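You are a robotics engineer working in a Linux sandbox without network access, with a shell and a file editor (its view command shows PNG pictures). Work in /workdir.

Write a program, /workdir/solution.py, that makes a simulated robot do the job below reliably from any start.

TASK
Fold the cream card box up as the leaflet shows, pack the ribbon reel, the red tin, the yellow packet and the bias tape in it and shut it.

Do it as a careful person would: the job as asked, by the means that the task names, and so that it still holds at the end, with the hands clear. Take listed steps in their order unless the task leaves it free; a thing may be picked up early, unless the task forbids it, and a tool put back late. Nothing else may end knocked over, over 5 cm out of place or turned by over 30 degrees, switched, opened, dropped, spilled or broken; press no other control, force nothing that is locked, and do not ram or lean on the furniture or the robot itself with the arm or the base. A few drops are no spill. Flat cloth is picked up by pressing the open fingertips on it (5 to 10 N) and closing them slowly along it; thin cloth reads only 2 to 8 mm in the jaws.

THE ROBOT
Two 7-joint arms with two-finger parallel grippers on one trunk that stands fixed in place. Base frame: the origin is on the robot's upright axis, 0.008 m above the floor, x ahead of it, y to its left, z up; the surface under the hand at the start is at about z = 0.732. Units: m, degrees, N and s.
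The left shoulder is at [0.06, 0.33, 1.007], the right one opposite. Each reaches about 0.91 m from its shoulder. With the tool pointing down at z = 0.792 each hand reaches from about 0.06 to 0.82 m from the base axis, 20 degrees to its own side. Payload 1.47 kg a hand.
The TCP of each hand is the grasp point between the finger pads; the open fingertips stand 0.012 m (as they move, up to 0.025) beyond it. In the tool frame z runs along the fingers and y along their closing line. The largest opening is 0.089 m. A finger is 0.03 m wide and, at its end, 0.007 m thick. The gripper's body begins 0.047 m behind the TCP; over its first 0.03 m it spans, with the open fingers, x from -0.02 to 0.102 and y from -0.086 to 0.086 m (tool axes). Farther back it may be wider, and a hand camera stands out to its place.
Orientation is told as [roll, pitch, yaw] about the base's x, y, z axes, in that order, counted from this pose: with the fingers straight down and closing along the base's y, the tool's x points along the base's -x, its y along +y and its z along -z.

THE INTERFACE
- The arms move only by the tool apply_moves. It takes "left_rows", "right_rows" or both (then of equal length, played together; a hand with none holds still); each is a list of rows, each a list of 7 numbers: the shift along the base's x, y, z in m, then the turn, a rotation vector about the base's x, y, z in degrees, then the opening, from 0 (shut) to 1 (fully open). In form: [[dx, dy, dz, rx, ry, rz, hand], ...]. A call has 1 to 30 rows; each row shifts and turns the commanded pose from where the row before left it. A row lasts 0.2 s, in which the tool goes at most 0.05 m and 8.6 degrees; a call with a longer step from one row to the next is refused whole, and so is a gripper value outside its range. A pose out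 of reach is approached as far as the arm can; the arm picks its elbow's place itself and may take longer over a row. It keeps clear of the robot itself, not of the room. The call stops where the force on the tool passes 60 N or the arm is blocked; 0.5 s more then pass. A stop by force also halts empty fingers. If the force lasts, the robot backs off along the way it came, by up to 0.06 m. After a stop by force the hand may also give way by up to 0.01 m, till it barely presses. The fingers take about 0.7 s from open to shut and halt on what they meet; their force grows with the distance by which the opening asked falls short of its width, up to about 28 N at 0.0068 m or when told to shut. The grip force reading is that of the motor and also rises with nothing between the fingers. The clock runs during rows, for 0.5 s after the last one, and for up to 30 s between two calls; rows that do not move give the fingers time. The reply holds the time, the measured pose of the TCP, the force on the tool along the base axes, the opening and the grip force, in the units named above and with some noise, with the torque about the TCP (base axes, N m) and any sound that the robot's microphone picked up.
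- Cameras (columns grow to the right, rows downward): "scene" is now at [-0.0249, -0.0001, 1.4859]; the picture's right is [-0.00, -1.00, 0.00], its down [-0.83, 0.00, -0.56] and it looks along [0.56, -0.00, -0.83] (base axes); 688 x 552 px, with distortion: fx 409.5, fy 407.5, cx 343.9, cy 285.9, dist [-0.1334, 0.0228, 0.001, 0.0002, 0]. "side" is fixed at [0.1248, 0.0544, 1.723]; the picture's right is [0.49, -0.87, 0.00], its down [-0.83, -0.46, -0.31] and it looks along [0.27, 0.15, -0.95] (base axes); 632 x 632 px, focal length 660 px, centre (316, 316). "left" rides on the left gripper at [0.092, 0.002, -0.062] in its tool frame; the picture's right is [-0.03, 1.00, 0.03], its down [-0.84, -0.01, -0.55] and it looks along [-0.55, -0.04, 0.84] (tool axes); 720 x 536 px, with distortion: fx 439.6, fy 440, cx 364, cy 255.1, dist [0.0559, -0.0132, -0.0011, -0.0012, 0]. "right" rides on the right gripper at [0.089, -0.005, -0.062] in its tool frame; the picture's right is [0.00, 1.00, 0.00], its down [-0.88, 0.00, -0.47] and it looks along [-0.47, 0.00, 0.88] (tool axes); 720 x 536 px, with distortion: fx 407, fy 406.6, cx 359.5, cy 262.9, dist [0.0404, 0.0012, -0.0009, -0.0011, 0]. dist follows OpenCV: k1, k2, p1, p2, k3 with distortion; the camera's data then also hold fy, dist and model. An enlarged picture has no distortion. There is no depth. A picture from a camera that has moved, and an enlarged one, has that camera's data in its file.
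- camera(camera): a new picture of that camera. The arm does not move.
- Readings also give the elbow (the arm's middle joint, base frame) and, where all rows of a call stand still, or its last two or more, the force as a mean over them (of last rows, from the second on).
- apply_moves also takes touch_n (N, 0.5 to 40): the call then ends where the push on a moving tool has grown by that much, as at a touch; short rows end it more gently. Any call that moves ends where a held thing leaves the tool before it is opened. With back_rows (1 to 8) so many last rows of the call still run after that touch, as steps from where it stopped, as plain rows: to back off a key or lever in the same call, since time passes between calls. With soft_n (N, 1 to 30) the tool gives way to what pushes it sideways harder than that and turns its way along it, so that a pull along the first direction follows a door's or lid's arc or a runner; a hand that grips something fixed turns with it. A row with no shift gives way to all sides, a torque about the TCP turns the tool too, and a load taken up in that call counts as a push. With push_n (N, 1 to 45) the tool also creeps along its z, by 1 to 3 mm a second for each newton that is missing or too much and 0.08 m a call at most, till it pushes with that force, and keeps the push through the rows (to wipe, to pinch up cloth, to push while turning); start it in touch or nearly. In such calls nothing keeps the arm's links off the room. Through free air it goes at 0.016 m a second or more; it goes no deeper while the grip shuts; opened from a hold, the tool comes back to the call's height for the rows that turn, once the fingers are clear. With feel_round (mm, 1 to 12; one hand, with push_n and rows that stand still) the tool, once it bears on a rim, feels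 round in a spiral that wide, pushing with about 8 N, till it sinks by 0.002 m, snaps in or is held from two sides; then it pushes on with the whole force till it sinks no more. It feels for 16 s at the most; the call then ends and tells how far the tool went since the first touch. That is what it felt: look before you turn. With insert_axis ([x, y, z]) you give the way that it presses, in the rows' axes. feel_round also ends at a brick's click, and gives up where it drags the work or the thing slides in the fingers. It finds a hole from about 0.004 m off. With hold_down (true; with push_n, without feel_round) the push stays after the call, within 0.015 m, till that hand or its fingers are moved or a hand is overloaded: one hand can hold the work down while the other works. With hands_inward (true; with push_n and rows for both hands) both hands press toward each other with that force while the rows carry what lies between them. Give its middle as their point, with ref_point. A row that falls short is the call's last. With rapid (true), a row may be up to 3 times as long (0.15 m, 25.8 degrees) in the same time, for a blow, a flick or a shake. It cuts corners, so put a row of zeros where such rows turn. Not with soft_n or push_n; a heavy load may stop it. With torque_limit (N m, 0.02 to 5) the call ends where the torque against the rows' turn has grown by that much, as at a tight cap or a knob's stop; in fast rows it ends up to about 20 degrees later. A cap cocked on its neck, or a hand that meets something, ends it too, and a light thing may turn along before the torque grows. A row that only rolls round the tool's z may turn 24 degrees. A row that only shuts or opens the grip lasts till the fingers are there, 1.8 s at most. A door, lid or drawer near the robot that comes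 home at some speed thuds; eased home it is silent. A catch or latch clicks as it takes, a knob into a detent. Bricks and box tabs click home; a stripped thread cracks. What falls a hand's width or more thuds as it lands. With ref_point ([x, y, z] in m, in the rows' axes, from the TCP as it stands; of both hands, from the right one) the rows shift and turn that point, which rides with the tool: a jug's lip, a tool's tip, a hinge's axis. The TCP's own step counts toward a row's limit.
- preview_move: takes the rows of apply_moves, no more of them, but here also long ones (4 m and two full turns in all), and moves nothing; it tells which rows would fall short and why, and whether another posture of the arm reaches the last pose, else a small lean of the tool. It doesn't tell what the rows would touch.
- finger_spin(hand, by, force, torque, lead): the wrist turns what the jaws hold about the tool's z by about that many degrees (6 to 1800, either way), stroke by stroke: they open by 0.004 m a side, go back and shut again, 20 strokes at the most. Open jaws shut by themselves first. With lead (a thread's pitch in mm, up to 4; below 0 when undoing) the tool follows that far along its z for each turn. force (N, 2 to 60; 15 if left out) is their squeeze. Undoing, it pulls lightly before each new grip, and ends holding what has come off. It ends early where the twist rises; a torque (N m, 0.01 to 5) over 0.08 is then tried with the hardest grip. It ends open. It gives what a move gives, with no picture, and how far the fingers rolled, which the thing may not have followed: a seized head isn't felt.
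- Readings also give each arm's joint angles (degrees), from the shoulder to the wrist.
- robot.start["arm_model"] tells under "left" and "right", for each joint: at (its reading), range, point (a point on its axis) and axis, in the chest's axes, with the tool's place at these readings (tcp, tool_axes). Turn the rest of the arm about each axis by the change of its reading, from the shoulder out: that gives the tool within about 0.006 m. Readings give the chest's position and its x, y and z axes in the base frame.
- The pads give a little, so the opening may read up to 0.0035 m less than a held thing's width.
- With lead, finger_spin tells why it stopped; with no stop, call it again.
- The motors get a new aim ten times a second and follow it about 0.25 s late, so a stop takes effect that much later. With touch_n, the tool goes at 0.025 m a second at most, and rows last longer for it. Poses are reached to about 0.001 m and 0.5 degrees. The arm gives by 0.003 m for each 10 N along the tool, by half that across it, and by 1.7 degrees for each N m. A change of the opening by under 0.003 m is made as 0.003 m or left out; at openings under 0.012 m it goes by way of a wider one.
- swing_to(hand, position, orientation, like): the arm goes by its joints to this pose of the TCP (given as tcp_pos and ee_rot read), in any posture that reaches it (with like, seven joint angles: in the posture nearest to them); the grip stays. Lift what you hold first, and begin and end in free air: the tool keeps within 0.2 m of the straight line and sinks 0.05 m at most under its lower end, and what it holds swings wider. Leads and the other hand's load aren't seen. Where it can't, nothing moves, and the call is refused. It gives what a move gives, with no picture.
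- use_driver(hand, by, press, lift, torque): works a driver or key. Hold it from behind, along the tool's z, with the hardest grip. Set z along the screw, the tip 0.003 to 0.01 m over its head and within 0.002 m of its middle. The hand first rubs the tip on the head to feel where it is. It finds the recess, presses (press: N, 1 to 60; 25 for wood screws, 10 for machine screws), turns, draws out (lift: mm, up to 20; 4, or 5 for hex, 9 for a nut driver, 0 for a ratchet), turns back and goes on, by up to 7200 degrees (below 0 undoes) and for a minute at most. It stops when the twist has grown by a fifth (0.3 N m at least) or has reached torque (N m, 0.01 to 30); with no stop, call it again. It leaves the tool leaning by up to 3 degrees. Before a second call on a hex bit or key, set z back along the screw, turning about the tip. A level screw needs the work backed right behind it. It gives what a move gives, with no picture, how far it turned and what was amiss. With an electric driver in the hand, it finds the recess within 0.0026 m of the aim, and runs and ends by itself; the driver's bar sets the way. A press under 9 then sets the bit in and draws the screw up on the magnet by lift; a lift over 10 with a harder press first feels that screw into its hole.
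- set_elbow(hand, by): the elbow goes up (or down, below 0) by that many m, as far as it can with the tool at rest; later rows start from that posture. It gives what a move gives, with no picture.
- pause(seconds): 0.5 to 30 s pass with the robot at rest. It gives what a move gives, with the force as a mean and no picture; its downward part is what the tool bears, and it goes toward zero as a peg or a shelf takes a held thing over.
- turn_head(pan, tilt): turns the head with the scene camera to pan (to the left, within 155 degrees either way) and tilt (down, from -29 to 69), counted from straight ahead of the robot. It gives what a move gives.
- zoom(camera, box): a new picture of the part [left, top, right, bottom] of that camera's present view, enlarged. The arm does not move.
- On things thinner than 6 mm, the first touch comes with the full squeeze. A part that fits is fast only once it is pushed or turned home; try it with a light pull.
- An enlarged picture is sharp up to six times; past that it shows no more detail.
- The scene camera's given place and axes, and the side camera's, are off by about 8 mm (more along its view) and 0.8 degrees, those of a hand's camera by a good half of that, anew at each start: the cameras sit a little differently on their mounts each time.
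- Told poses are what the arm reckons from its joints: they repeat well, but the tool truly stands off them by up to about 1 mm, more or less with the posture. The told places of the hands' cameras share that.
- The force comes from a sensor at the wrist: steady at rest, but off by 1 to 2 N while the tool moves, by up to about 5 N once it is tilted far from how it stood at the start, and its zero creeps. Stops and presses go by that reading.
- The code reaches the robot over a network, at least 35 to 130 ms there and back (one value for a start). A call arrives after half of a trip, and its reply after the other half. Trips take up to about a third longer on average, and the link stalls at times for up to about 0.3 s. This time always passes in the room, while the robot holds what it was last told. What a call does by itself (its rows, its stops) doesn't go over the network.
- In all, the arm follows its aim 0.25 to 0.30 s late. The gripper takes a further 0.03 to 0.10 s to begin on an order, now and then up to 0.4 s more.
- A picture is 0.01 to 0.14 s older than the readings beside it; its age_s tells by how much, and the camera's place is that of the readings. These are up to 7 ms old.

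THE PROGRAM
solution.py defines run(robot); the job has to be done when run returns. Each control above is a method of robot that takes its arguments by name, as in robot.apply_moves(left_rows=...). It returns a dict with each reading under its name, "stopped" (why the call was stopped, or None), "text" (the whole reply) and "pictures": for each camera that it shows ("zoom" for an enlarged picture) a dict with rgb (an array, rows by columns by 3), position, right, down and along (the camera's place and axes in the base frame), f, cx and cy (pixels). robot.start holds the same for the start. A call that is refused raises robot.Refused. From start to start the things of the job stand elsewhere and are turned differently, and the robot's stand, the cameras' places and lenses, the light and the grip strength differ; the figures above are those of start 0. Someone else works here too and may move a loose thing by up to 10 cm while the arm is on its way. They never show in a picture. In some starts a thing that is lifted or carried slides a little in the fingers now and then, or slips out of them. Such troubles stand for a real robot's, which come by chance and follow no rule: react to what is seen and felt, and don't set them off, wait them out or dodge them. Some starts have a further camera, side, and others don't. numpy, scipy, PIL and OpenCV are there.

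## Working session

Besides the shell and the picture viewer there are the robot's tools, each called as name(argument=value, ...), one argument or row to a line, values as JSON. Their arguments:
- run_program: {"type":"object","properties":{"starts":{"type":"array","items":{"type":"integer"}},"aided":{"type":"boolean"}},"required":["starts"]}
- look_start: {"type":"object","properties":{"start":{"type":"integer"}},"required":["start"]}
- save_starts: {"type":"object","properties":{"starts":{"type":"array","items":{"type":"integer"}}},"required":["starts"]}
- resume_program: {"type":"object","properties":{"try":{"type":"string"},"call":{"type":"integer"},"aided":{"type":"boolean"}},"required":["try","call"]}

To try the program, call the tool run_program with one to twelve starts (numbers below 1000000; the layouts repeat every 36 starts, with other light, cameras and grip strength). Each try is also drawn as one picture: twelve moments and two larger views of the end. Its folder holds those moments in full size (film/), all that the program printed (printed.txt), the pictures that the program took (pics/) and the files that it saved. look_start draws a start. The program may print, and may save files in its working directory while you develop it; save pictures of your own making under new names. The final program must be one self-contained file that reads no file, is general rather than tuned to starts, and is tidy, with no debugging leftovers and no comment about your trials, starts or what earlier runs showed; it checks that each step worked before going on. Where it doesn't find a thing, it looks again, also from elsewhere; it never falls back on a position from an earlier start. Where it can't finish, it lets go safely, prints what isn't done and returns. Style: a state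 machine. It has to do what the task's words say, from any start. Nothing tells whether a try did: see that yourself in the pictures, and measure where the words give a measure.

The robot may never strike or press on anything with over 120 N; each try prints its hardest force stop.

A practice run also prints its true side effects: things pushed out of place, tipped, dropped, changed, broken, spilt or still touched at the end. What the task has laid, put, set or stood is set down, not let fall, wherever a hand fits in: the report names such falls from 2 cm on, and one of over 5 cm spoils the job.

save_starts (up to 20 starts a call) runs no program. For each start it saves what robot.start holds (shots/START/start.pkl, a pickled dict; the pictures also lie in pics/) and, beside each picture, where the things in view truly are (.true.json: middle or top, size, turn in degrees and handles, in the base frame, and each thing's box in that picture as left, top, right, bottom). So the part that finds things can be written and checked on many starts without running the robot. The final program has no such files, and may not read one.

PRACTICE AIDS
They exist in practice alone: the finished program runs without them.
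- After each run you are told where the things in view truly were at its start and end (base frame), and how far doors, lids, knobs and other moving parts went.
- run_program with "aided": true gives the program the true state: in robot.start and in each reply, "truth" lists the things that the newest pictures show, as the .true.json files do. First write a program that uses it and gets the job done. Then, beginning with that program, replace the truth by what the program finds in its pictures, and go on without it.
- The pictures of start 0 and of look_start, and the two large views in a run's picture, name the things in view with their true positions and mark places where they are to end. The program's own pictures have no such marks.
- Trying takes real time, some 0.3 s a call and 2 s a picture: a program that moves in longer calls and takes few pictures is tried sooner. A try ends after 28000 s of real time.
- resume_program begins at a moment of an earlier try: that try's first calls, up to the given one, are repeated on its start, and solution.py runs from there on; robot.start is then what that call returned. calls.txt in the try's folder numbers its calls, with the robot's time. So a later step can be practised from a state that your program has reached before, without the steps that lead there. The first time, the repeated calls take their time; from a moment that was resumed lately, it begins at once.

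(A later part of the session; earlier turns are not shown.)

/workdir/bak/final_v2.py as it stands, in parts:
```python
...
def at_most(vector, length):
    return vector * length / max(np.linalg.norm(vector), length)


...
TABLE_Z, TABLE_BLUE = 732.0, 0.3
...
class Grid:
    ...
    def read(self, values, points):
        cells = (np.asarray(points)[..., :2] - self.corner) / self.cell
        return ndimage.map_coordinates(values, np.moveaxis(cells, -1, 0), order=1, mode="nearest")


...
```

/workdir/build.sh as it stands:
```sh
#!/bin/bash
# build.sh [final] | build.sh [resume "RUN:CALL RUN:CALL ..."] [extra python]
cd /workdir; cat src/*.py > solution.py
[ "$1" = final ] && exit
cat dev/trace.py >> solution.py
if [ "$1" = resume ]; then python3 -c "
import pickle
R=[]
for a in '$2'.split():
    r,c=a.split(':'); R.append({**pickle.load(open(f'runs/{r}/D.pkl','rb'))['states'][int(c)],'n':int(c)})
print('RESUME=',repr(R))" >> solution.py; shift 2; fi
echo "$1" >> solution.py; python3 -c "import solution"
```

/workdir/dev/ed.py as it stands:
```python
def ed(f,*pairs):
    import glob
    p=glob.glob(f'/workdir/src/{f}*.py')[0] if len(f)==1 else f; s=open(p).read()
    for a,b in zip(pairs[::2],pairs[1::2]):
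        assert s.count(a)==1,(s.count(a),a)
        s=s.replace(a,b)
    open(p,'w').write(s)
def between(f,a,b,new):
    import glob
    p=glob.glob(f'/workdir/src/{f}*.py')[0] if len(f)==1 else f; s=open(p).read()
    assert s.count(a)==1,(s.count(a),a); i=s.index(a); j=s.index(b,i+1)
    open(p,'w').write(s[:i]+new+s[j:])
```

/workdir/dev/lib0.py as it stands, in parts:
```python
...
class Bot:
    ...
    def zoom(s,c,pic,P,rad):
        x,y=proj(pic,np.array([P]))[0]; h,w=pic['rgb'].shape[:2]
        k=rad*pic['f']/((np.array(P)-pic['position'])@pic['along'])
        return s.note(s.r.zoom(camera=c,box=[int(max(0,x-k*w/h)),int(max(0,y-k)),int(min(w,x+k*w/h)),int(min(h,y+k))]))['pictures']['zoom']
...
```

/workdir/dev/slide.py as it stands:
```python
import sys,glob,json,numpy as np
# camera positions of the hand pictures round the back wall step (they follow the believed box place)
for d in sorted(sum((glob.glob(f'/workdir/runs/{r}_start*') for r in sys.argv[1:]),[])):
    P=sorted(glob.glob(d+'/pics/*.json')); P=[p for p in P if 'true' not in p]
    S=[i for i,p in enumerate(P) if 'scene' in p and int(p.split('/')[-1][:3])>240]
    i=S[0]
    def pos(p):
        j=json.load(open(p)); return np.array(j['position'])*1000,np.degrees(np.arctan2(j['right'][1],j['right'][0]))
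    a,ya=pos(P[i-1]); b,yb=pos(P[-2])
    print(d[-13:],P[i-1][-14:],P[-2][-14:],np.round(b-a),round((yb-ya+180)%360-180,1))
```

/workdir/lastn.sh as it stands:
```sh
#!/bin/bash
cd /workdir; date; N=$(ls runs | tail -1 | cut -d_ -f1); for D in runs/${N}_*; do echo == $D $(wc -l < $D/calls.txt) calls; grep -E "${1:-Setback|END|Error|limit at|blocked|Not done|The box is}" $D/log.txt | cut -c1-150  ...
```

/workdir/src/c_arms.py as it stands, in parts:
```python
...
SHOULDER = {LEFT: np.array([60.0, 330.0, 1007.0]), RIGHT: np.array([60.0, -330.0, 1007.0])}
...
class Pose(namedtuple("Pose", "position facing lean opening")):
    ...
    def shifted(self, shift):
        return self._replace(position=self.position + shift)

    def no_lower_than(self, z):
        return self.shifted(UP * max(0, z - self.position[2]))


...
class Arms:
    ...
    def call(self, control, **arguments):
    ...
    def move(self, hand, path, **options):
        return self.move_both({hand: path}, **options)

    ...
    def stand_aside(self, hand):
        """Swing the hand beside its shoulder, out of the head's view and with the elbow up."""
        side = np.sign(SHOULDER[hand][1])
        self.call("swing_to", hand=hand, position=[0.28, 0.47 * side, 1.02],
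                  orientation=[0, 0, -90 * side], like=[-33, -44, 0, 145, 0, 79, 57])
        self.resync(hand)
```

```bash
cd /workdir && ls runs/117_start1031/film runs/115_start1006/film | tr '\n' ' '; python3 - <<'E'
from PIL import Image,ImageDraw
import glob
F=['runs/117_start1031/pics/305_scene.png','runs/117_start1031/pics/335_scene.png']
Z=[glob.glob(f'runs/{r}_start1031/pics/*zoom.png') for r in (131,132)]
ims=[Image.open(f).crop((180,130,500,390)).resize((512,416),Image.LANCZOS) for f in F]+[Image.open(sorted(z)[-1]).resize((512,416)) for z in Z if z]
M=Image.new('RGB',(1024,832))
for k,i in enumerate(ims):
    ImageDraw.Draw(i).text((4,4),['try 259','try 288','replay 258','replay 263'][k],fill=(255,0,0)); M.paste(i,(512*(k%2),416*(k//2)))
M.save('m.png')
E
```

```text
runs/115_start1006/film: 00_0s.png 01_25s.png 02_62s.png 03_88s.png 04_118s.png 05_171s.png 06_214s.png 07_299s.png 08_372s.png 09_468s.png 10_633s.png 11_668s.png  runs/117_start1031/film: 00_0s.png 01_34s.png 02_71s.png 03_108s.png 04_153s.png 05_220s.png 06_309s.png 07_432s.png 08_566s.png 09_642s.png 10_751s.png 11_816s.png 
```

View /workdir/m.png

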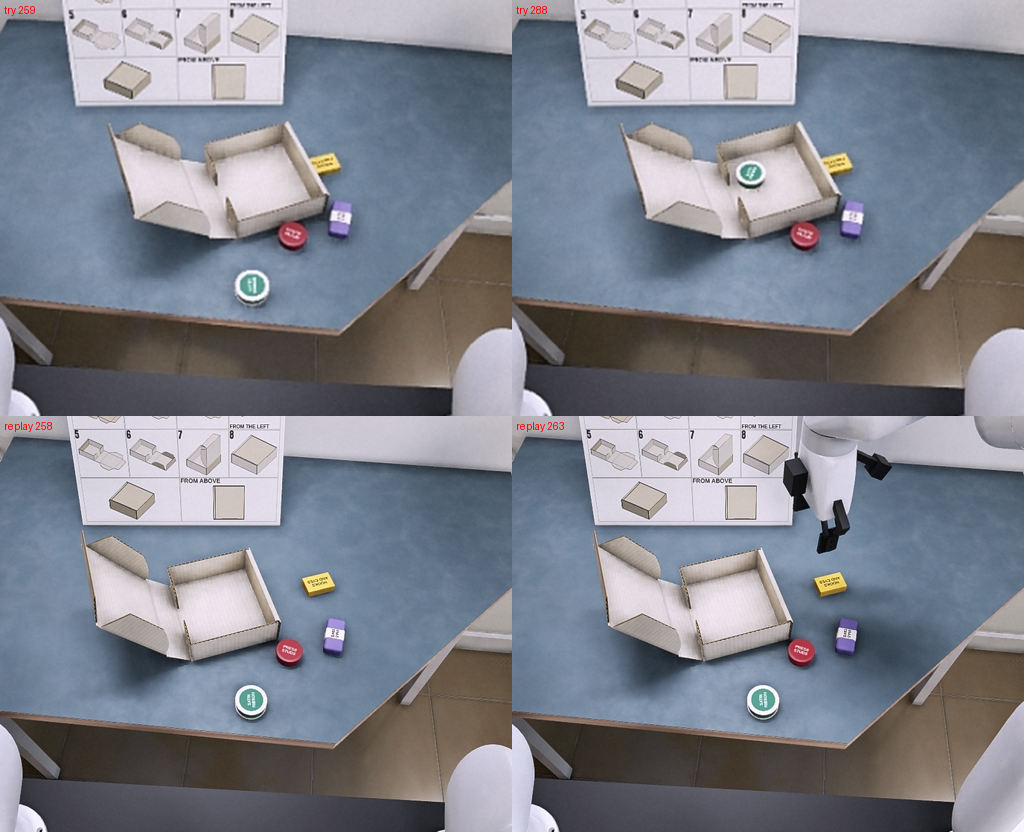

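```bash
cd /workdir && grep -B3 -A2 swing_to runs/115_start1006/calls.txt | awk '$1>150' | tr '\n' ';'; echo; python3 - <<'E'
import glob
for d in sorted(sum((glob.glob(f'/workdir/runs/{r}_start*') for r in (115,116,117,121,122)),[])):
    L=[l.split() for l in open(d+'/calls.txt')]
    for i,l in enumerate(L):
        if l[-1]=='swing_to' and i>190 and L[i-1][-1]!='swing_to':
            print(d[-4:],'%.1f/%.1f'%(float(l[1])-float(L[i-1][1]),float(L[i+1][1])-float(l[1])),end='  '); break
E
echo; tail -4 runs/130_start1031/calls.txt; tail -4 runs/125_start1036/calls.txt
```

```text
221 495.6 s apply_moves;222 497.8 s apply_moves;223 500.0 s apply_moves;224 503.7 s swing_to;225 506.7 s swing_to;226 506.8 s camera;227 511.6 s apply_moves;311 663.2 s apply_moves;312 664.0 s apply_moves;313 664.1 s camera;314 666.2 s swing_to;315 668.4 s swing_to;
1000 3.3/3.0  1001 1.5/2.9  1002 3.7/2.7  1003 3.6/2.8  1004 3.6/3.0  1005 3.4/2.9  1006 3.7/3.0  1007 3.0/2.7  1008 1.5/3.2  1009 2.8/2.6  1010 3.3/2.5  1011 3.4/2.7  1012 2.8/3.2  1013 1.6/2.9  1014 1.6/2.9  1015 3.2/2.7  1016 3.7/3.3  1017 3.6/3.5  1018 2.9/2.4  1019 2.9/2.6  1020 1.7/2.8  1021 3.1/2.4  1022 1.6/2.0  1023 2.8/2.9  1024 3.2/2.4  1025 2.4/2.5  1026 3.0/2.6  1027 1.6/3.1  1028 3.3/2.7  1029 2.7/2.5  1030 3.3/3.0  1031 3.7/3.0  1032 2.2/2.4  1033 3.1/2.6  1034 3.1/2.9  1035 1.8/2.8  1036 3.4/3.2  1037 1.8/3.0  1038 2.7/2.7  1039 3.2/2.7  1040 3.2/2.7  1041 3.3/3.1  1042 2.2/3.0  1043 2.9/2.9  1044 1.7/3.1  1045 2.8/2.2  1046 3.2/2.5  1047 3.4/2.8  1036 3.2/3.1  1045 3.5/2.7  
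256 559.4 s apply_moves
257 562.6 s swing_to
258 562.7 s zoom
259 562.8 s camera
265 587.6 s apply_moves
266 590.7 s swing_to
267 590.9 s zoom
268 591.0 s camera
```

resume_program(
  try="115_start1006",
  call=224,
  aided=true,
)

```text
start 1006: the program ran to its end; ended at 504 s after 2 calls; force stops 0; side effects: none; picture: runs/133_start1006/film.png
truly, at the start (base frame, m): cream card box middle [0.413, 0.151, 0.733], turned 13.0 degrees; ribbon reel middle [0.53, -0.082, 0.742], turned -133.0 degrees; cream card box inside top [0.413, 0.153, 0.734], turned 13.0 degrees; red tin middle [0.357, -0.206, 0.74], turned -50.0 degrees; yellow packet middle [0.478, -0.18, 0.74], turned -26.0 degrees; bias tape middle [0.282, -0.149, 0.741], turned 116.0 degrees; cream card box right back ear middle [0.5, 0.281, 0.733], turned to 0.0 degrees (shut 90.0, open 0.0); cream card box right side middle [0.523, 0.176, 0.733], turned to -0.0 degrees (shut 90.0, open 0.0); leaflet middle [0.745, 0.097, 0.864], turned -90.0 degrees; cream card box right front ear middle [0.547, 0.071, 0.733], turned to -0.0 degrees (shut 90.0, open 0.0); cream card box right lid wing middle [0.466, 0.383, 0.733], turned to 0.0 degrees (shut 90.0, open 0.0); cream card box back wall middle [0.389, 0.257, 0.733], turned to -0.0 degrees (shut 90.0, open 0.0); cream card box lid middle [0.367, 0.357, 0.733], turned to 0.0 degrees (shut 90.0, open 0.0); cream card box front wall middle [0.437, 0.046, 0.733], turned to -0.0 degrees (shut 90.0, open 0.0); cream card box wall top middle [0.443, 0.016, 0.733], turned to -0.0 degrees (shut 90.0, open 0.0); cream card box inner wall middle [0.45, -0.012, 0.733], turned to -0.0 degrees (shut 90.0, open 0.0)
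truly, at the end (base frame, m): cream card box middle [0.453, 0.002, 0.733], turned 8.0 degrees; ribbon reel middle [0.53, -0.097, 0.742], turned -125.0 degrees; cream card box inside top [0.453, 0.003, 0.734], turned 8.0 degrees; red tin middle [0.357, -0.206, 0.74], turned -50.0 degrees; yellow packet middle [0.478, -0.18, 0.74], turned -26.0 degrees; bias tape middle [0.282, -0.149, 0.741], turned 116.0 degrees; cream card box wall top middle [0.463, -0.076, 0.786], turned to 85.5 degrees (shut 90.0, open 0.0); cream card box inner wall middle [0.463, -0.072, 0.76], turned to 93.7 degrees (shut 90.0, open 0.0); cream card box right front ear middle [0.52, -0.068, 0.76], turned to 89.6 degrees (shut 90.0, open 0.0); cream card box front wall middle [0.464, -0.079, 0.759], turned to 89.5 degrees (shut 90.0, open 0.0); cream card box right side middle [0.539, 0.013, 0.759], turned to 89.5 degrees (shut 90.0, open 0.0); cream card box left front ear middle [0.407, -0.084, 0.76], turned to 89.6 degrees (shut 90.0, open 0.0); cream card box left side middle [0.367, -0.01, 0.759], turned to 89.6 degrees (shut 90.0, open 0.0); cream card box right back ear middle [0.5, 0.083, 0.76], turned to 98.6 degrees (shut 90.0, open 0.0); cream card box left back ear middle [0.386, 0.071, 0.76], turned to 91.3 degrees (shut 90.0, open 0.0); cream card box back wall middle [0.44, 0.102, 0.75], turned to 41.4 degrees (shut 90.0, open 0.0)
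truly, parts that move: cream card box right back ear turns from 90 (shut) to 0 (open) degrees: 0 at the start, -43.5 to 172 on the way, 98.6 at the end; cream card box right side turns from 90 (shut) to 0 (open) degrees: -0 at the start, -0 to 150.7 on the way, 89.5 at the end; cream card box right front ear turns from 90 (shut) to 0 (open) degrees: -0 at the start, -43.5 to 171.2 on the way, 89.6 at the end; cream card box right lid wing turns from 90 (shut) to 0 (open) degrees: 0 at the start, 0 to 154.4 on the way, 91.7 at the end; cream card box back wall turns from 90 (shut) to 0 (open) degrees: -0 at the start, -0.1 to 41.4 on the way, 41.4 at the end; cream card box lid turns from 90 (shut) to 0 (open) degrees: 0 at the start, -0.4 to 34.2 on the way, 14.6 at the end; cream card box front wall turns from 90 (shut) to 0 (open) degrees: -0 at the start, -0 to 90.6 on the way, 89.5 at the end; cream card box wall top turns from 90 (shut) to 0 (open) degrees: -0 at the start, -0.1 to 88.4 on the way, 85.5 at the end
left_tcp_pos: [0.2804, 0.47, 1.0198]
left_force: [-0.9, 0.9, 0.0]
left_width: 0.0
right_tcp_pos: [0.487, -0.0443, 0.8864]
right_force: [0.0, -0.4, -0.2]
right_width: 0.0
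```

resume_program(
  try="115_start1006",
  call=223,
  aided=true,
)

```text
start 1006: the program ran to its end; ended at 500 s after 2 calls; force stops 0; side effects: none; picture: runs/134_start1006/film.png
truly, at the start (base frame, m): cream card box middle [0.413, 0.151, 0.733], turned 13.0 degrees; ribbon reel middle [0.53, -0.082, 0.742], turned -133.0 degrees; cream card box inside top [0.413, 0.153, 0.734], turned 13.0 degrees; red tin middle [0.357, -0.206, 0.74], turned -50.0 degrees; yellow packet middle [0.478, -0.18, 0.74], turned -26.0 degrees; bias tape middle [0.282, -0.149, 0.741], turned 116.0 degrees; cream card box right back ear middle [0.5, 0.281, 0.733], turned to 0.0 degrees (shut 90.0, open 0.0); cream card box right side middle [0.523, 0.176, 0.733], turned to -0.0 degrees (shut 90.0, open 0.0); leaflet middle [0.745, 0.097, 0.864], turned -90.0 degrees; cream card box right front ear middle [0.547, 0.071, 0.733], turned to -0.0 degrees (shut 90.0, open 0.0); cream card box right lid wing middle [0.466, 0.383, 0.733], turned to 0.0 degrees (shut 90.0, open 0.0); cream card box back wall middle [0.389, 0.257, 0.733], turned to -0.0 degrees (shut 90.0, open 0.0); cream card box lid middle [0.367, 0.357, 0.733], turned to 0.0 degrees (shut 90.0, open 0.0); cream card box front wall middle [0.437, 0.046, 0.733], turned to -0.0 degrees (shut 90.0, open 0.0); cream card box wall top middle [0.443, 0.016, 0.733], turned to -0.0 degrees (shut 90.0, open 0.0); cream card box inner wall middle [0.45, -0.012, 0.733], turned to -0.0 degrees (shut 90.0, open 0.0)
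truly, at the end (base frame, m): cream card box middle [0.462, 0.053, 0.733], turned 15.0 degrees; ribbon reel middle [0.53, -0.082, 0.742], turned -133.0 degrees; cream card box inside top [0.461, 0.054, 0.734], turned 15.0 degrees; red tin middle [0.357, -0.206, 0.74], turned -50.0 degrees; yellow packet middle [0.478, -0.18, 0.74], turned -26.0 degrees; bias tape middle [0.282, -0.149, 0.741], turned 116.0 degrees; cream card box lid flap middle [0.409, 0.247, 0.916], turned to 48.1 degrees (shut 90.0, open 0.0); cream card box wall top middle [0.482, -0.023, 0.786], turned to 85.5 degrees (shut 90.0, open 0.0); cream card box lid middle [0.419, 0.211, 0.832], turned to 14.6 degrees (shut 90.0, open 0.0); cream card box front wall middle [0.483, -0.026, 0.759], turned to 89.5 degrees (shut 90.0, open 0.0); cream card box inner wall middle [0.481, -0.019, 0.76], turned to 93.7 degrees (shut 90.0, open 0.0); cream card box left front ear middle [0.427, -0.038, 0.76], turned to 89.6 degrees (shut 90.0, open 0.0); cream card box right front ear middle [0.538, -0.008, 0.76], turned to 89.6 degrees (shut 90.0, open 0.0); cream card box left lid wing middle [0.344, 0.175, 0.846], turned to 91.2 degrees (shut 90.0, open 0.0); cream card box right lid wing middle [0.502, 0.218, 0.846], turned to 91.7 degrees (shut 90.0, open 0.0); cream card box left side middle [0.378, 0.03, 0.759], turned to 89.6 degrees (shut 90.0, open 0.0)
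truly, parts that move: cream card box right back ear turns from 90 (shut) to 0 (open) degrees: 0 at the start, -43.5 to 172 on the way, 98.8 at the end; cream card box right side turns from 90 (shut) to 0 (open) degrees: -0 at the start, -0 to 150.7 on the way, 89.5 at the end; cream card box right front ear turns from 90 (shut) to 0 (open) degrees: -0 at the start, -43.5 to 171.2 on the way, 89.6 at the end; cream card box right lid wing turns from 90 (shut) to 0 (open) degrees: 0 at the start, 0 to 154.4 on the way, 91.7 at the end; cream card box back wall turns from 90 (shut) to 0 (open) degrees: -0 at the start, -0.1 to 0.3 on the way, -0 at the end; cream card box lid turns from 90 (shut) to 0 (open) degrees: 0 at the start, -0.4 to 34.2 on the way, 14.6 at the end; cream card box front wall turns from 90 (shut) to 0 (open) degrees: -0 at the start, -0 to 90.6 on the way, 89.5 at the end; cream card box wall top turns from 90 (shut) to 0 (open) degrees: -0 at the start, -0.1 to 88.4 on the way, 85.5 at the end
left_tcp_pos: [0.3872, 0.3171, 0.8876]
left_force: [-0.6, 0.9, 0.4]
left_width: 0.0
right_tcp_pos: [0.487, -0.0446, 0.8866]
right_force: [0.2, -0.1, -0.3]
right_width: 0.0
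```

```bash
cd /workdir && grep -n "def at_most" -A4 src/*.py; grep -n "^TABLE_Z\|^import\|^from" src/*.py; python3 - <<'E'
exec(open('/workdir/dev/ed.py').read())
ed('c','''        """Swing the hand beside its shoulder, out of the head's view and with the elbow up."""
        side = np.sign(SHOULDER[hand][1])
        self.call("swing_to", hand=hand, position=[0.28, 0.47 * side, 1.02],
''','''        """Swing the hand beside its shoulder, out of the head's view and with the elbow up.

        A swing strays from the straight line, so a low hand first draws up and away from the work.
        """
        side, aim = np.sign(SHOULDER[hand][1]), self.aim[hand]
        aside = np.array([280, 470 * side, 1020])
        if aim.position[2] < aside[2] - 40:
            away = aim.shifted(at_most(aside - aim.position, 150)).no_lower_than(aside[2])
            with contextlib.suppress(Setback):
                self.move(hand, [aim.no_lower_than(TABLE_Z + 150), away], pace=30)
        self.call("swing_to", hand=hand, position=(aside / 1000).tolist(),
''')
E
sed -n 220,240p src/c_arms.py; ./build.sh
```

```text
src/a_model.py:56:def at_most(vector, length):
src/a_model.py-57-    return vector * length / max(np.linalg.norm(vector), length)
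src/a_model.py-58-
src/a_model.py-59-
src/a_model.py-60-def turn(axis, angle):
src/a_model.py:7:import contextlib
src/a_model.py:8:import itertools
src/a_model.py:9:import re
src/a_model.py:10:from collections import Counter, namedtuple
src/a_model.py:11:from enum import Enum
src/a_model.py:13:import cv2
src/a_model.py:14:import numpy as np
src/a_model.py:15:from scipy import ndimage
src/a_model.py:16:from scipy.optimize import least_squares
src/a_model.py:17:from scipy.spatial.transform import Rotation
src/b_vision.py:5:TABLE_Z, TABLE_BLUE = 732.0, 0.3
            self.move(hand, [goal], pace=20)

    def stand_aside(self, hand):
        """Swing the hand beside its shoulder, out of the head's view and with the elbow up.

        A swing strays from the straight line, so a low hand first draws up and away from the work.
        """
        side, aim = np.sign(SHOULDER[hand][1]), self.aim[hand]
        aside = np.array([280, 470 * side, 1020])
        if aim.position[2] < aside[2] - 40:
            away = aim.shifted(at_most(aside - aim.position, 150)).no_lower_than(aside[2])
            with contextlib.suppress(Setback):
                self.move(hand, [aim.no_lower_than(TABLE_Z + 150), away], pace=30)
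        self.call("swing_to", hand=hand, position=(aside / 1000).tolist(),
                  orientation=[0, 0, -90 * side], like=[-33, -44, 0, 145, 0, 79, 57])
        self.resync(hand)
```

run_program(
  starts=[1006,1031,1036,1016,1045,1040],
  aided=true,
)

```text
start 1006: the program ran to its end; ended at 768 s after 361 calls; force stops 0; side effects: none; picture: runs/135_start1006/film.png
truly, at the start (base frame, m): cream card box middle [0.413, 0.151, 0.733], turned 13.0 degrees; ribbon reel middle [0.53, -0.082, 0.742], turned -133.0 degrees; cream card box inside top [0.413, 0.153, 0.734], turned 13.0 degrees; red tin middle [0.357, -0.206, 0.74], turned -50.0 degrees; yellow packet middle [0.478, -0.18, 0.74], turned -26.0 degrees; bias tape middle [0.282, -0.149, 0.741], turned 116.0 degrees; cream card box right back ear middle [0.5, 0.281, 0.733], turned to 0.0 degrees (shut 90.0, open 0.0); cream card box right side middle [0.523, 0.176, 0.733], turned to -0.0 degrees (shut 90.0, open 0.0); leaflet middle [0.745, 0.097, 0.864], turned -90.0 degrees; cream card box right front ear middle [0.547, 0.071, 0.733], turned to -0.0 degrees (shut 90.0, open 0.0); cream card box right lid wing middle [0.466, 0.383, 0.733], turned to 0.0 degrees (shut 90.0, open 0.0); cream card box back wall middle [0.389, 0.257, 0.733], turned to -0.0 degrees (shut 90.0, open 0.0); cream card box lid middle [0.367, 0.357, 0.733], turned to 0.0 degrees (shut 90.0, open 0.0); cream card box front wall middle [0.437, 0.046, 0.733], turned to -0.0 degrees (shut 90.0, open 0.0); cream card box wall top middle [0.443, 0.016, 0.733], turned to -0.0 degrees (shut 90.0, open 0.0); cream card box inner wall middle [0.45, -0.012, 0.733], turned to -0.0 degrees (shut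 90.0, open 0.0)
truly, at the end (base frame, m): cream card box middle [0.467, 0.05, 0.733], turned 14.0 degrees; ribbon reel middle [0.488, 0.089, 0.745], turned -161.0 degrees; cream card box inside top [0.467, 0.052, 0.734], turned 14.0 degrees; red tin middle [0.424, 0.082, 0.743], turned -51.0 degrees; yellow packet middle [0.508, 0.029, 0.743], turned -76.0 degrees; bias tape middle [0.434, 0.016, 0.744], turned 104.0 degrees
truly, parts that move: cream card box right back ear turns from 90 (shut) to 0 (open) degrees: 0 at the start, -46.7 to 172 on the way, 89.4 at the end; cream card box right side turns from 90 (shut) to 0 (open) degrees: -0 at the start, -0 to 151.5 on the way, 89.8 at the end; cream card box right front ear turns from 90 (shut) to 0 (open) degrees: -0 at the start, -46.8 to 172 on the way, 89.6 at the end; cream card box right lid wing turns from 90 (shut) to 0 (open) degrees: 0 at the start, 0 to 156.5 on the way, 92.7 at the end; cream card box back wall turns from 90 (shut) to 0 (open) degrees: -0 at the start, -0.1 to 90.5 on the way, 87.1 at the end; cream card box lid turns from 90 (shut) to 0 (open) degrees: 0 at the start, -0.4 to 93.4 on the way, 93.4 at the end; cream card box front wall turns from 90 (shut) to 0 (open) degrees: -0 at the start, -0 to 90.5 on the way, 89.5 at the end; cream card box wall top turns from 90 (shut) to 0 (open) degrees: -0 at the start, -0 to 90.8 on the way, 84.1 at the end

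start 1031: the program ran to its end; ended at 742 s after 357 calls; force stops 0; side effects: none; picture: runs/135_start1031/film.png
truly, at the start (base frame, m): cream card box middle [0.485, 0.16, 0.75], turned -13.0 degrees; ribbon reel middle [0.304, -0.022, 0.758], turned 5.0 degrees; cream card box inside top [0.485, 0.162, 0.752], turned -13.0 degrees; red tin middle [0.402, -0.086, 0.758], turned -107.0 degrees; yellow packet middle [0.536, -0.078, 0.757], turned 168.0 degrees; bias tape middle [0.442, -0.169, 0.758], turned 171.0 degrees; cream card box inner wall middle [0.446, -0.003, 0.75], turned to -0.0 degrees (shut 90.0, open 0.0); cream card box left side middle [0.375, 0.186, 0.75], turned to -0.0 degrees (shut 90.0, open 0.0); cream card box left back ear middle [0.4, 0.291, 0.75], turned to 0.0 degrees (shut 90.0, open 0.0); cream card box wall top middle [0.453, 0.026, 0.75], turned to -0.0 degrees (shut 90.0, open 0.0); cream card box back wall middle [0.51, 0.265, 0.75], turned to -0.0 degrees (shut 90.0, open 0.0); cream card box left front ear middle [0.35, 0.081, 0.75], turned to -0.0 degrees (shut 90.0, open 0.0); cream card box front wall middle [0.46, 0.055, 0.75], turned to -0.0 degrees (shut 90.0, open 0.0); cream card box right front ear middle [0.57, 0.029, 0.75], turned to -0.0 degrees (shut 90.0, open 0.0); cream card box left lid wing middle [0.435, 0.392, 0.75], turned to 0.0 degrees (shut 90.0, open 0.0); cream card box lid middle [0.534, 0.366, 0.75], turned to 0.0 degrees (shut 90.0, open 0.0)
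truly, at the end (base frame, m): cream card box middle [0.491, 0.043, 0.75], turned 20.0 degrees; ribbon reel middle [0.512, 0.085, 0.761], turned -20.0 degrees; cream card box inside top [0.49, 0.045, 0.752], turned 20.0 degrees; red tin middle [0.445, 0.069, 0.761], turned -87.0 degrees; yellow packet middle [0.536, 0.029, 0.76], turned 110.0 degrees; bias tape middle [0.463, 0.007, 0.761], turned 110.0 degrees
truly, parts that move: cream card box inner wall turns from 90 (shut) to 0 (open) degrees: -0 at the start, -0 to 132 on the way, 97.5 at the end; cream card box left side turns from 90 (shut) to 0 (open) degrees: -0 at the start, -0 to 151 on the way, 90.7 at the end; cream card box left back ear turns from 90 (shut) to 0 (open) degrees: 0 at the start, -45.3 to 171.2 on the way, 89.5 at the end; cream card box wall top turns from 90 (shut) to 0 (open) degrees: -0 at the start, -0 to 84.5 on the way, 81.7 at the end; cream card box back wall turns from 90 (shut) to 0 (open) degrees: -0 at the start, -0.1 to 90.5 on the way, 87.1 at the end; cream card box left front ear turns from 90 (shut) to 0 (open) degrees: -0 at the start, -45.3 to 170.5 on the way, 89.6 at the end; cream card box front wall turns from 90 (shut) to 0 (open) degrees: -0 at the start, -0 to 90.7 on the way, 89.5 at the end; cream card box right front ear turns from 90 (shut) to 0 (open) degrees: -0 at the start, -39.9 to 172 on the way, 89.6 at the end

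start 1036: the program ran to its end; ended at 786 s after 367 calls; force stops 0; side effects: none; picture: runs/135_start1036/film.png
truly, at the start (base frame, m): cream card box middle [0.602, 0.215, 0.739], turned -11.0 degrees; ribbon reel middle [0.366, -0.017, 0.748], turned -81.0 degrees; cream card box inside top [0.602, 0.216, 0.74], turned -11.0 degrees; red tin middle [0.468, -0.032, 0.746], turned -63.0 degrees; yellow packet middle [0.649, -0.203, 0.746], turned -12.0 degrees; bias tape middle [0.519, -0.153, 0.747], turned -174.0 degrees; cream card box left front ear middle [0.47, 0.131, 0.739], turned to -0.0 degrees (shut 90.0, open 0.0); cream card box left side middle [0.491, 0.236, 0.739], turned to -0.0 degrees (shut 90.0, open 0.0); cream card box front wall middle [0.581, 0.108, 0.739], turned to -0.0 degrees (shut 90.0, open 0.0); cream card box wall top middle [0.575, 0.079, 0.739], turned to -0.0 degrees (shut 90.0, open 0.0); cream card box inner wall middle [0.57, 0.05, 0.739], turned to -0.0 degrees (shut 90.0, open 0.0); cream card box left back ear middle [0.511, 0.342, 0.739], turned to 0.0 degrees (shut 90.0, open 0.0); cream card box back wall middle [0.622, 0.321, 0.739], turned to -0.0 degrees (shut 90.0, open 0.0); cream card box right front ear middle [0.692, 0.088, 0.739], turned to -0.0 degrees (shut 90.0, open 0.0); cream card box right side middle [0.713, 0.193, 0.739], turned to -0.0 degrees (shut 90.0, open 0.0); cream card box left lid wing middle [0.542, 0.445, 0.739], turned to 0.0 degrees (shut 90.0, open 0.0)
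truly, at the end (base frame, m): cream card box middle [0.482, 0.025, 0.739], turned 10.0 degrees; ribbon reel middle [0.505, 0.059, 0.751], turned -162.0 degrees; cream card box inside top [0.482, 0.026, 0.74], turned 10.0 degrees; red tin middle [0.44, 0.057, 0.749], turned -85.0 degrees; yellow packet middle [0.523, -0.002, 0.749], turned -80.0 degrees; bias tape middle [0.446, -0.008, 0.75], turned 100.0 degrees
truly, parts that move: cream card box left front ear turns from 90 (shut) to 0 (open) degrees: -0 at the start, -32.5 to 172 on the way, 89.6 at the end; cream card box left side turns from 90 (shut) to 0 (open) degrees: -0 at the start, -0 to 147.9 on the way, 89.4 at the end; cream card box front wall turns from 90 (shut) to 0 (open) degrees: -0 at the start, -0 to 90.8 on the way, 89.5 at the end; cream card box wall top turns from 90 (shut) to 0 (open) degrees: -0 at the start, -0.3 to 84.9 on the way, 82.3 at the end; cream card box inner wall turns from 90 (shut) to 0 (open) degrees: -0 at the start, -0 to 127.3 on the way, 96.9 at the end; cream card box left back ear turns from 90 (shut) to 0 (open) degrees: 0 at the start, -32.4 to 172 on the way, 89.4 at the end; cream card box back wall turns from 90 (shut) to 0 (open) degrees: -0 at the start, -0.1 to 90.5 on the way, 87.2 at the end; cream card box right front ear turns from 90 (shut) to 0 (open) degrees: -0 at the start, -37.1 to 172 on the way, 89.6 at the end

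start 1016: the program ran to its end; ended at 725 s after 335 calls; force stops 0; side effects: none; picture: runs/135_start1016/film.png
truly, at the start (base frame, m): cream card box middle [0.396, 0.174, 0.74], turned 20.0 degrees; ribbon reel middle [0.407, -0.15, 0.749], turned -112.0 degrees; cream card box inside top [0.395, 0.176, 0.742], turned 20.0 degrees; red tin middle [0.336, -0.099, 0.748], turned -46.0 degrees; yellow packet middle [0.502, -0.064, 0.747], turned 27.0 degrees; bias tape middle [0.26, -0.172, 0.747], turned -15.0 degrees; cream card box right side middle [0.502, 0.213, 0.74], turned to -0.0 degrees (shut 90.0, open 0.0); cream card box right back ear middle [0.465, 0.314, 0.74], turned to 0.0 degrees (shut 90.0, open 0.0); cream card box right front ear middle [0.539, 0.111, 0.74], turned to -0.0 degrees (shut 90.0, open 0.0); cream card box back wall middle [0.359, 0.276, 0.74], turned to -0.0 degrees (shut 90.0, open 0.0); cream card box inner wall middle [0.453, 0.016, 0.74], turned to -0.0 degrees (shut 90.0, open 0.0); cream card box front wall middle [0.433, 0.072, 0.74], turned to -0.0 degrees (shut 90.0, open 0.0); cream card box wall top middle [0.443, 0.044, 0.74], turned to -0.0 degrees (shut 90.0, open 0.0); cream card box left front ear middle [0.326, 0.035, 0.74], turned to -0.0 degrees (shut 90.0, open 0.0); cream card box left side middle [0.289, 0.136, 0.74], turned to -0.0 degrees (shut 90.0, open 0.0); cream card box right lid wing middle [0.419, 0.411, 0.74], turned to 0.0 degrees (shut 90.0, open 0.0)
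truly, at the end (base frame, m): cream card box middle [0.384, 0.056, 0.74], turned -9.0 degrees; ribbon reel middle [0.419, 0.08, 0.752], turned -151.0 degrees; cream card box inside top [0.384, 0.057, 0.742], turned -9.0 degrees; red tin middle [0.355, 0.096, 0.751], turned -100.0 degrees; yellow packet middle [0.416, 0.019, 0.75], turned -99.0 degrees; bias tape middle [0.339, 0.033, 0.75], turned -99.0 degrees; cream card box left back ear middle [0.34, 0.142, 0.767], turned to 89.5 degrees (shut 90.0, open 0.0); cream card box back wall middle [0.398, 0.137, 0.767], turned to 87.7 degrees (shut 90.0, open 0.0)
truly, parts that move: cream card box right side turns from 90 (shut) to 0 (open) degrees: -0 at the start, -0 to 150.5 on the way, 89.8 at the end; cream card box right back ear turns from 90 (shut) to 0 (open) degrees: 0 at the start, -42.7 to 172 on the way, 90.2 at the end; cream card box right front ear turns from 90 (shut) to 0 (open) degrees: -0 at the start, -42.8 to 171.3 on the way, 89.6 at the end; cream card box back wall turns from 90 (shut) to 0 (open) degrees: -0 at the start, -0.1 to 90.7 on the way, 87.7 at the end; cream card box inner wall turns from 90 (shut) to 0 (open) degrees: -0 at the start, -0 to 126.5 on the way, 95.8 at the end; cream card box front wall turns from 90 (shut) to 0 (open) degrees: -0 at the start, -0 to 90.6 on the way, 89.5 at the end; cream card box wall top turns from 90 (shut) to 0 (open) degrees: -0 at the start, -0.4 to 88.3 on the way, 83.4 at the end; cream card box left front ear turns from 90 (shut) to 0 (open) degrees: -0 at the start, -37.7 to 171.7 on the way, 89.6 at the end

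start 1045: the program ran to its end; ended at 746 s after 369 calls; force stops 0; side effects: none; picture: runs/135_start1045/film.png
truly, at the start (base frame, m): cream card box middle [0.367, 0.105, 0.736], turned -10.0 degrees; ribbon reel middle [0.571, 0.061, 0.744], turned 15.0 degrees; cream card box inside top [0.367, 0.107, 0.737], turned -10.0 degrees; red tin middle [0.493, -0.163, 0.743], turned 102.0 degrees; yellow packet middle [0.285, -0.112, 0.742], turned -165.0 degrees; bias tape middle [0.363, -0.152, 0.743], turned -47.0 degrees; cream card box right back ear middle [0.497, 0.192, 0.736], turned to 0.0 degrees (shut 90.0, open 0.0); cream card box right lid wing middle [0.504, 0.299, 0.736], turned to 0.0 degrees (shut 90.0, open 0.0); cream card box back wall middle [0.385, 0.212, 0.736], turned to -0.0 degrees (shut 90.0, open 0.0); cream card box lid middle [0.403, 0.313, 0.736], turned to 0.0 degrees (shut 90.0, open 0.0); cream card box right side middle [0.479, 0.086, 0.736], turned to -0.0 degrees (shut 90.0, open 0.0); cream card box right front ear middle [0.46, -0.02, 0.736], turned to -0.0 degrees (shut 90.0, open 0.0); cream card box lid flap middle [0.419, 0.41, 0.736], turned to 0.0 degrees (shut 90.0, open 0.0); cream card box inner wall middle [0.339, -0.06, 0.736], turned to -0.0 degrees (shut 90.0, open 0.0); leaflet middle [0.788, 0.12, 0.867], turned -108.0 degrees; cream card box wall top middle [0.344, -0.031, 0.736], turned to -0.0 degrees (shut 90.0, open 0.0)
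truly, at the end (base frame, m): cream card box middle [0.44, 0.019, 0.736], turned 5.0 degrees; ribbon reel middle [0.468, 0.055, 0.747], turned -56.0 degrees; cream card box inside top [0.44, 0.021, 0.737], turned 5.0 degrees; red tin middle [0.401, 0.055, 0.746], turned 92.0 degrees; yellow packet middle [0.478, -0.007, 0.745], turned 95.0 degrees; bias tape middle [0.404, -0.009, 0.746], turned -85.0 degrees
truly, parts that move: cream card box right back ear turns from 90 (shut) to 0 (open) degrees: 0 at the start, -47.6 to 172 on the way, 89.5 at the end; cream card box right lid wing turns from 90 (shut) to 0 (open) degrees: 0 at the start, 0 to 154 on the way, 90.3 at the end; cream card box back wall turns from 90 (shut) to 0 (open) degrees: -0 at the start, -0.1 to 90.8 on the way, 87 at the end; cream card box lid turns from 90 (shut) to 0 (open) degrees: 0 at the start, -0.1 to 93.2 on the way, 93.2 at the end; cream card box right side turns from 90 (shut) to 0 (open) degrees: -0 at the start, -0 to 151.8 on the way, 91 at the end; cream card box right front ear turns from 90 (shut) to 0 (open) degrees: -0 at the start, -47.7 to 172 on the way, 89.6 at the end; cream card box lid flap turns from 90 (shut) to 0 (open) degrees: 0 at the start, 0 to 108.9 on the way, 86.6 at the end; cream card box inner wall turns from 90 (shut) to 0 (open) degrees: -0 at the start, -0 to 132.1 on the way, 100.5 at the end

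start 1040: the program ran to its end; ended at 822 s after 391 calls; force stops 0; side effects: none; picture: runs/135_start1040/film.png
truly, at the start (base frame, m): cream card box middle [0.481, 0.097, 0.741], turned 9.0 degrees; ribbon reel middle [0.625, -0.047, 0.749], turned -126.0 degrees; cream card box inside top [0.48, 0.099, 0.742], turned 9.0 degrees; red tin middle [0.541, -0.151, 0.748], turned 27.0 degrees; yellow packet middle [0.776, -0.068, 0.748], turned 22.0 degrees; bias tape middle [0.633, -0.142, 0.749], turned -101.0 degrees; cream card box back wall middle [0.464, 0.204, 0.741], turned to -0.0 degrees (shut 90.0, open 0.0); cream card box left side middle [0.369, 0.08, 0.741], turned to -0.0 degrees (shut 90.0, open 0.0); cream card box left back ear middle [0.353, 0.187, 0.741], turned to 0.0 degrees (shut 90.0, open 0.0); cream card box right side middle [0.593, 0.114, 0.741], turned to -0.0 degrees (shut 90.0, open 0.0); cream card box front wall middle [0.497, -0.01, 0.741], turned to -0.0 degrees (shut 90.0, open 0.0); cream card box right back ear middle [0.576, 0.221, 0.741], turned to 0.0 degrees (shut 90.0, open 0.0); cream card box lid middle [0.449, 0.306, 0.741], turned to 0.0 degrees (shut 90.0, open 0.0); cream card box left front ear middle [0.385, -0.026, 0.741], turned to -0.0 degrees (shut 90.0, open 0.0); cream card box left lid wing middle [0.347, 0.294, 0.741], turned to 0.0 degrees (shut 90.0, open 0.0); cream card box wall top middle [0.502, -0.039, 0.741], turned to -0.0 degrees (shut 90.0, open 0.0)
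truly, at the end (base frame, m): cream card box middle [0.474, 0.03, 0.741], turned 10.0 degrees; ribbon reel middle [0.5, 0.067, 0.752], turned -130.0 degrees; cream card box inside top [0.473, 0.031, 0.742], turned 10.0 degrees; red tin middle [0.434, 0.063, 0.751], turned 22.0 degrees; yellow packet middle [0.516, 0.004, 0.751], turned -81.0 degrees; bias tape middle [0.439, -0.004, 0.752], turned -80.0 degrees
truly, parts that move: cream card box back wall turns from 90 (shut) to 0 (open) degrees: -0 at the start, -0.1 to 90.5 on the way, 87.1 at the end; cream card box left side turns from 90 (shut) to 0 (open) degrees: -0 at the start, -0 to 148.6 on the way, 89.6 at the end; cream card box left back ear turns from 90 (shut) to 0 (open) degrees: 0 at the start, -35.7 to 172 on the way, 89.4 at the end; cream card box right side turns from 90 (shut) to 0 (open) degrees: -0 at the start, -0 to 147.2 on the way, 89.7 at the end; cream card box front wall turns from 90 (shut) to 0 (open) degrees: -0 at the start, -0 to 90.6 on the way, 89.5 at the end; cream card box right back ear turns from 90 (shut) to 0 (open) degrees: 0 at the start, -29.3 to 172 on the way, 89.4 at the end; cream card box lid turns from 90 (shut) to 0 (open) degrees: 0 at the start, 0 to 94 on the way, 94 at the end; cream card box left front ear turns from 90 (shut) to 0 (open) degrees: -0 at the start, -35.7 to 172 on the way, 89.6 at the end
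```

```bash
cd /workdir && ./lastn.sh; python3 dev/slide.py 135; grep -h stand_aside runs/135_*/log.txt | grep -E '!|box\(' | cut -c1-220; echo; grep stand_aside runs/135_start1006/log.txt | cut -c1-140; echo; grep -h '!!' runs/135_*/log.txt | grep -v click | cut -c1-230 | head -30
```

```text
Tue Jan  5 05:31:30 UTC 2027
== runs/135_start1006 361 calls
      1 Setback in rolling the inner wall into its slots: the tabs did not click into their slots.
      1 The box is folded, packed and shut.
      1 END Sr=90 Sl=90 EFr=90 EFl=90 EBr=89 EBl=90 F=90 T=84 I=95 B=87 L=93 Wr=93 Wl=91 Fl=86
== runs/135_start1016 335 calls
      1 Setback in laying the blank within reach: the blank is not between the pads.
      1 The box is folded, packed and shut.
      1 END Sr=90 Sl=90 EFr=90 EFl=90 EBr=90 EBl=90 F=90 T=83 I=96 B=88 L=93 Wr=91 Wl=91 Fl=86
== runs/135_start1031 357 calls
      1 The box is folded, packed and shut.
      1 END Sr=90 Sl=91 EFr=90 EFl=90 EBr=90 EBl=90 F=90 T=82 I=98 B=87 L=93 Wr=91 Wl=92 Fl=87
== runs/135_start1036 367 calls
      1 The box is folded, packed and shut.
      1 END Sr=90 Sl=89 EFr=90 EFl=90 EBr=90 EBl=89 F=90 T=82 I=97 B=87 L=93 Wr=91 Wl=92 Fl=87
== runs/135_start1040 391 calls
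      1 Setback in packing the items: the yellow packet is not in the fingers.
      1 The box is folded, packed and shut.
      1 END Sr=90 Sl=90 EFr=90 EFl=90 EBr=89 EBl=89 F=90 T=86 I=93 B=87 L=94 Wr=91 Wl=91 Fl=86
== runs/135_start1045 369 calls
      1 The box is folded, packed and shut.
      1 END Sr=91 Sl=91 EFr=90 EFl=90 EBr=90 EBl=90 F=90 T=79 I=100 B=87 L=93 Wr=90 Wl=91 Fl=87
135_start1006 290_right.json 384_right.json [ 3.  2. -1.] -0.2
135_start1016 263_right.json 355_right.json [5. 2. 1.] 0.4
135_start1031 286_right.json 381_right.json [-1.  1.  1.] -0.1
135_start1036 298_right.json 391_right.json [1. 2. 0.] -0.3
135_start1040 281_right.json 419_right.json [2. 3. 0.] -0.0
135_start1045 300_right.json 392_right.json [ 0. -1.  1.] 0.0
1 stand_aside:690  l(-57.4,234.6,276.6) w88.7 F(-0.2,0.2,-0.1) box(-107.0,51.0,13.0,0.0)
1 stand_aside:691 swing_to box(-124.0,74.0,20.0,0.0)
1 stand_aside:691 swing_to box(-35.0,60.0,-13.0,0.0)
17 stand_aside:690  l(-164.1,216.9,258.0) w88.8 F(0.2,0.4,0.0) box(0.1,0.2,0.4,0.0)
1 stand_aside:691 swing_to box(82.0,115.0,-11.0,0.0)
17 stand_aside:690  l(-169.8,159.4,270.2) w88.8 F(-0.2,0.1,0.3) box(0.0,0.2,-0.0,0.0)
1 stand_aside:691 swing_to box(-39.0,-3.0,9.0,0.0)
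18 stand_aside:690  l(-74.9,269.5,269.0) w88.8 F(-0.0,-0.1,0.0) box(-0.3,-0.2,0.1,0.0)
1 stand_aside:691 swing_to box(-153.0,5.0,-10.0,0.0)
18 stand_aside:690  l(-92.8,253.6,274.2) w88.8 F(0.5,-0.3,-0.2) box(-0.7,-0.4,-0.1,0.0)

1 stand_aside:690  l(-57.4,234.6,276.6) w88.7 F(-0.2,0.2,-0.1) box(-107.0,51.0,13.0,0.0)
2 stand_aside:691 swing_to
3 stand_aside:691 swing_to
10 stand_aside:690  l(-38.9,181.6,263.5) w0.0 F(-0.2,0.0,0.2)
11 stand_aside:691 swing_to
141 stand_aside:691 swing_to
142 stand_aside:691 swing_to
269 stand_aside:690  l(-42.3,379.3,267.0) w0.0 F(-0.4,1.0,0.5)
270 stand_aside:691 swing_to B=40
271 stand_aside:690  r(-94.1,-210.1,263.6) w0.0 F(0.1,-0.3,0.1)
272 stand_aside:691 swing_to
359 stand_aside:691 swing_to
360 stand_aside:690  r(-89.7,-177.2,277.1) w88.7 F(0.0,0.0,-0.3)
361 stand_aside:691 swing_to

134 latch_wall:1360  r(31.7,-64.2,35.0) w88.7 F(0.2,-0.0,-0.4) box(1.2,-1.9,0.7,0.0) !!stopped in row 9 (right hand): the held thing left the tool; the commanded pose is now the measured one
167 latch_wall:1360  r(-30.9,-64.5,37.2) w87.2 F(0.5,-0.5,-0.1) T=86 !!stopped in row 7 (right hand): the held thing left the tool; the commanded pose is now the measured one
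86 travel:678  l(-137.8,133.2,23.2) w0.0 F(0.2,0.0,-0.2) !!left hand out of reach, approached as far as the arm can: row 5 (row 5: the arm would meet the robot's body; short by 0.015 m and 0.0 degree
146 latch_wall:1360  r(30.0,-65.5,31.6) w88.8 F(-0.2,0.5,2.0) !!stopped in row 7 (right hand): the held thing left the tool; the commanded pose is now the measured one
164 latch_wall:1360  r(31.2,-65.5,31.9) w89.3 F(-2.5,-0.3,3.0) box(-0.9,-1.9,-0.1,0.0) !!stopped in row 8 (right hand): the held thing left the tool; the commanded pose is now the measured one
145 fold_ear:1214  r(-84.9,-48.3,22.3) w11.8 F(0.5,0.2,-0.4) Sl=85 EFl=171 box(0.2,0.3,-0.2,0.0) !!stopped in row 6 (right hand): the held thing left the tool; the commanded pose is now the measured one
175 latch_wall:1360  r(30.4,-60.7,40.9) w88.4 F(-0.3,-0.4,0.2) box(1.1,-1.8,0.1,0.0) !!stopped in row 11 (right hand): the held thing left the tool; the commanded pose is now the measured one
357 tuck_flap:1656  r(0.1,-144.1,66.6) w0.0 F(0.1,0.3,-0.1) L=87 Fl=91 box(0.3,0.5,0.1,0.0) !!stopped in row 3 (left hand): the held thing left the tool; the commanded pose is now the measured one
109 fold_ear:1214  l(86.3,47.8,22.1) w12.4 F(-0.2,-0.2,-0.1) EBr=172 !!stopped in row 6 (left hand): the held thing left the tool; the commanded pose is now the measured one
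121 fold_ear:1214  l(-87.2,48.8,23.0) w11.6 F(1.7,-0.0,-0.1) EBl=172 !!stopped in row 6 (left hand): the held thing left the tool; the commanded pose is now the measured one
```

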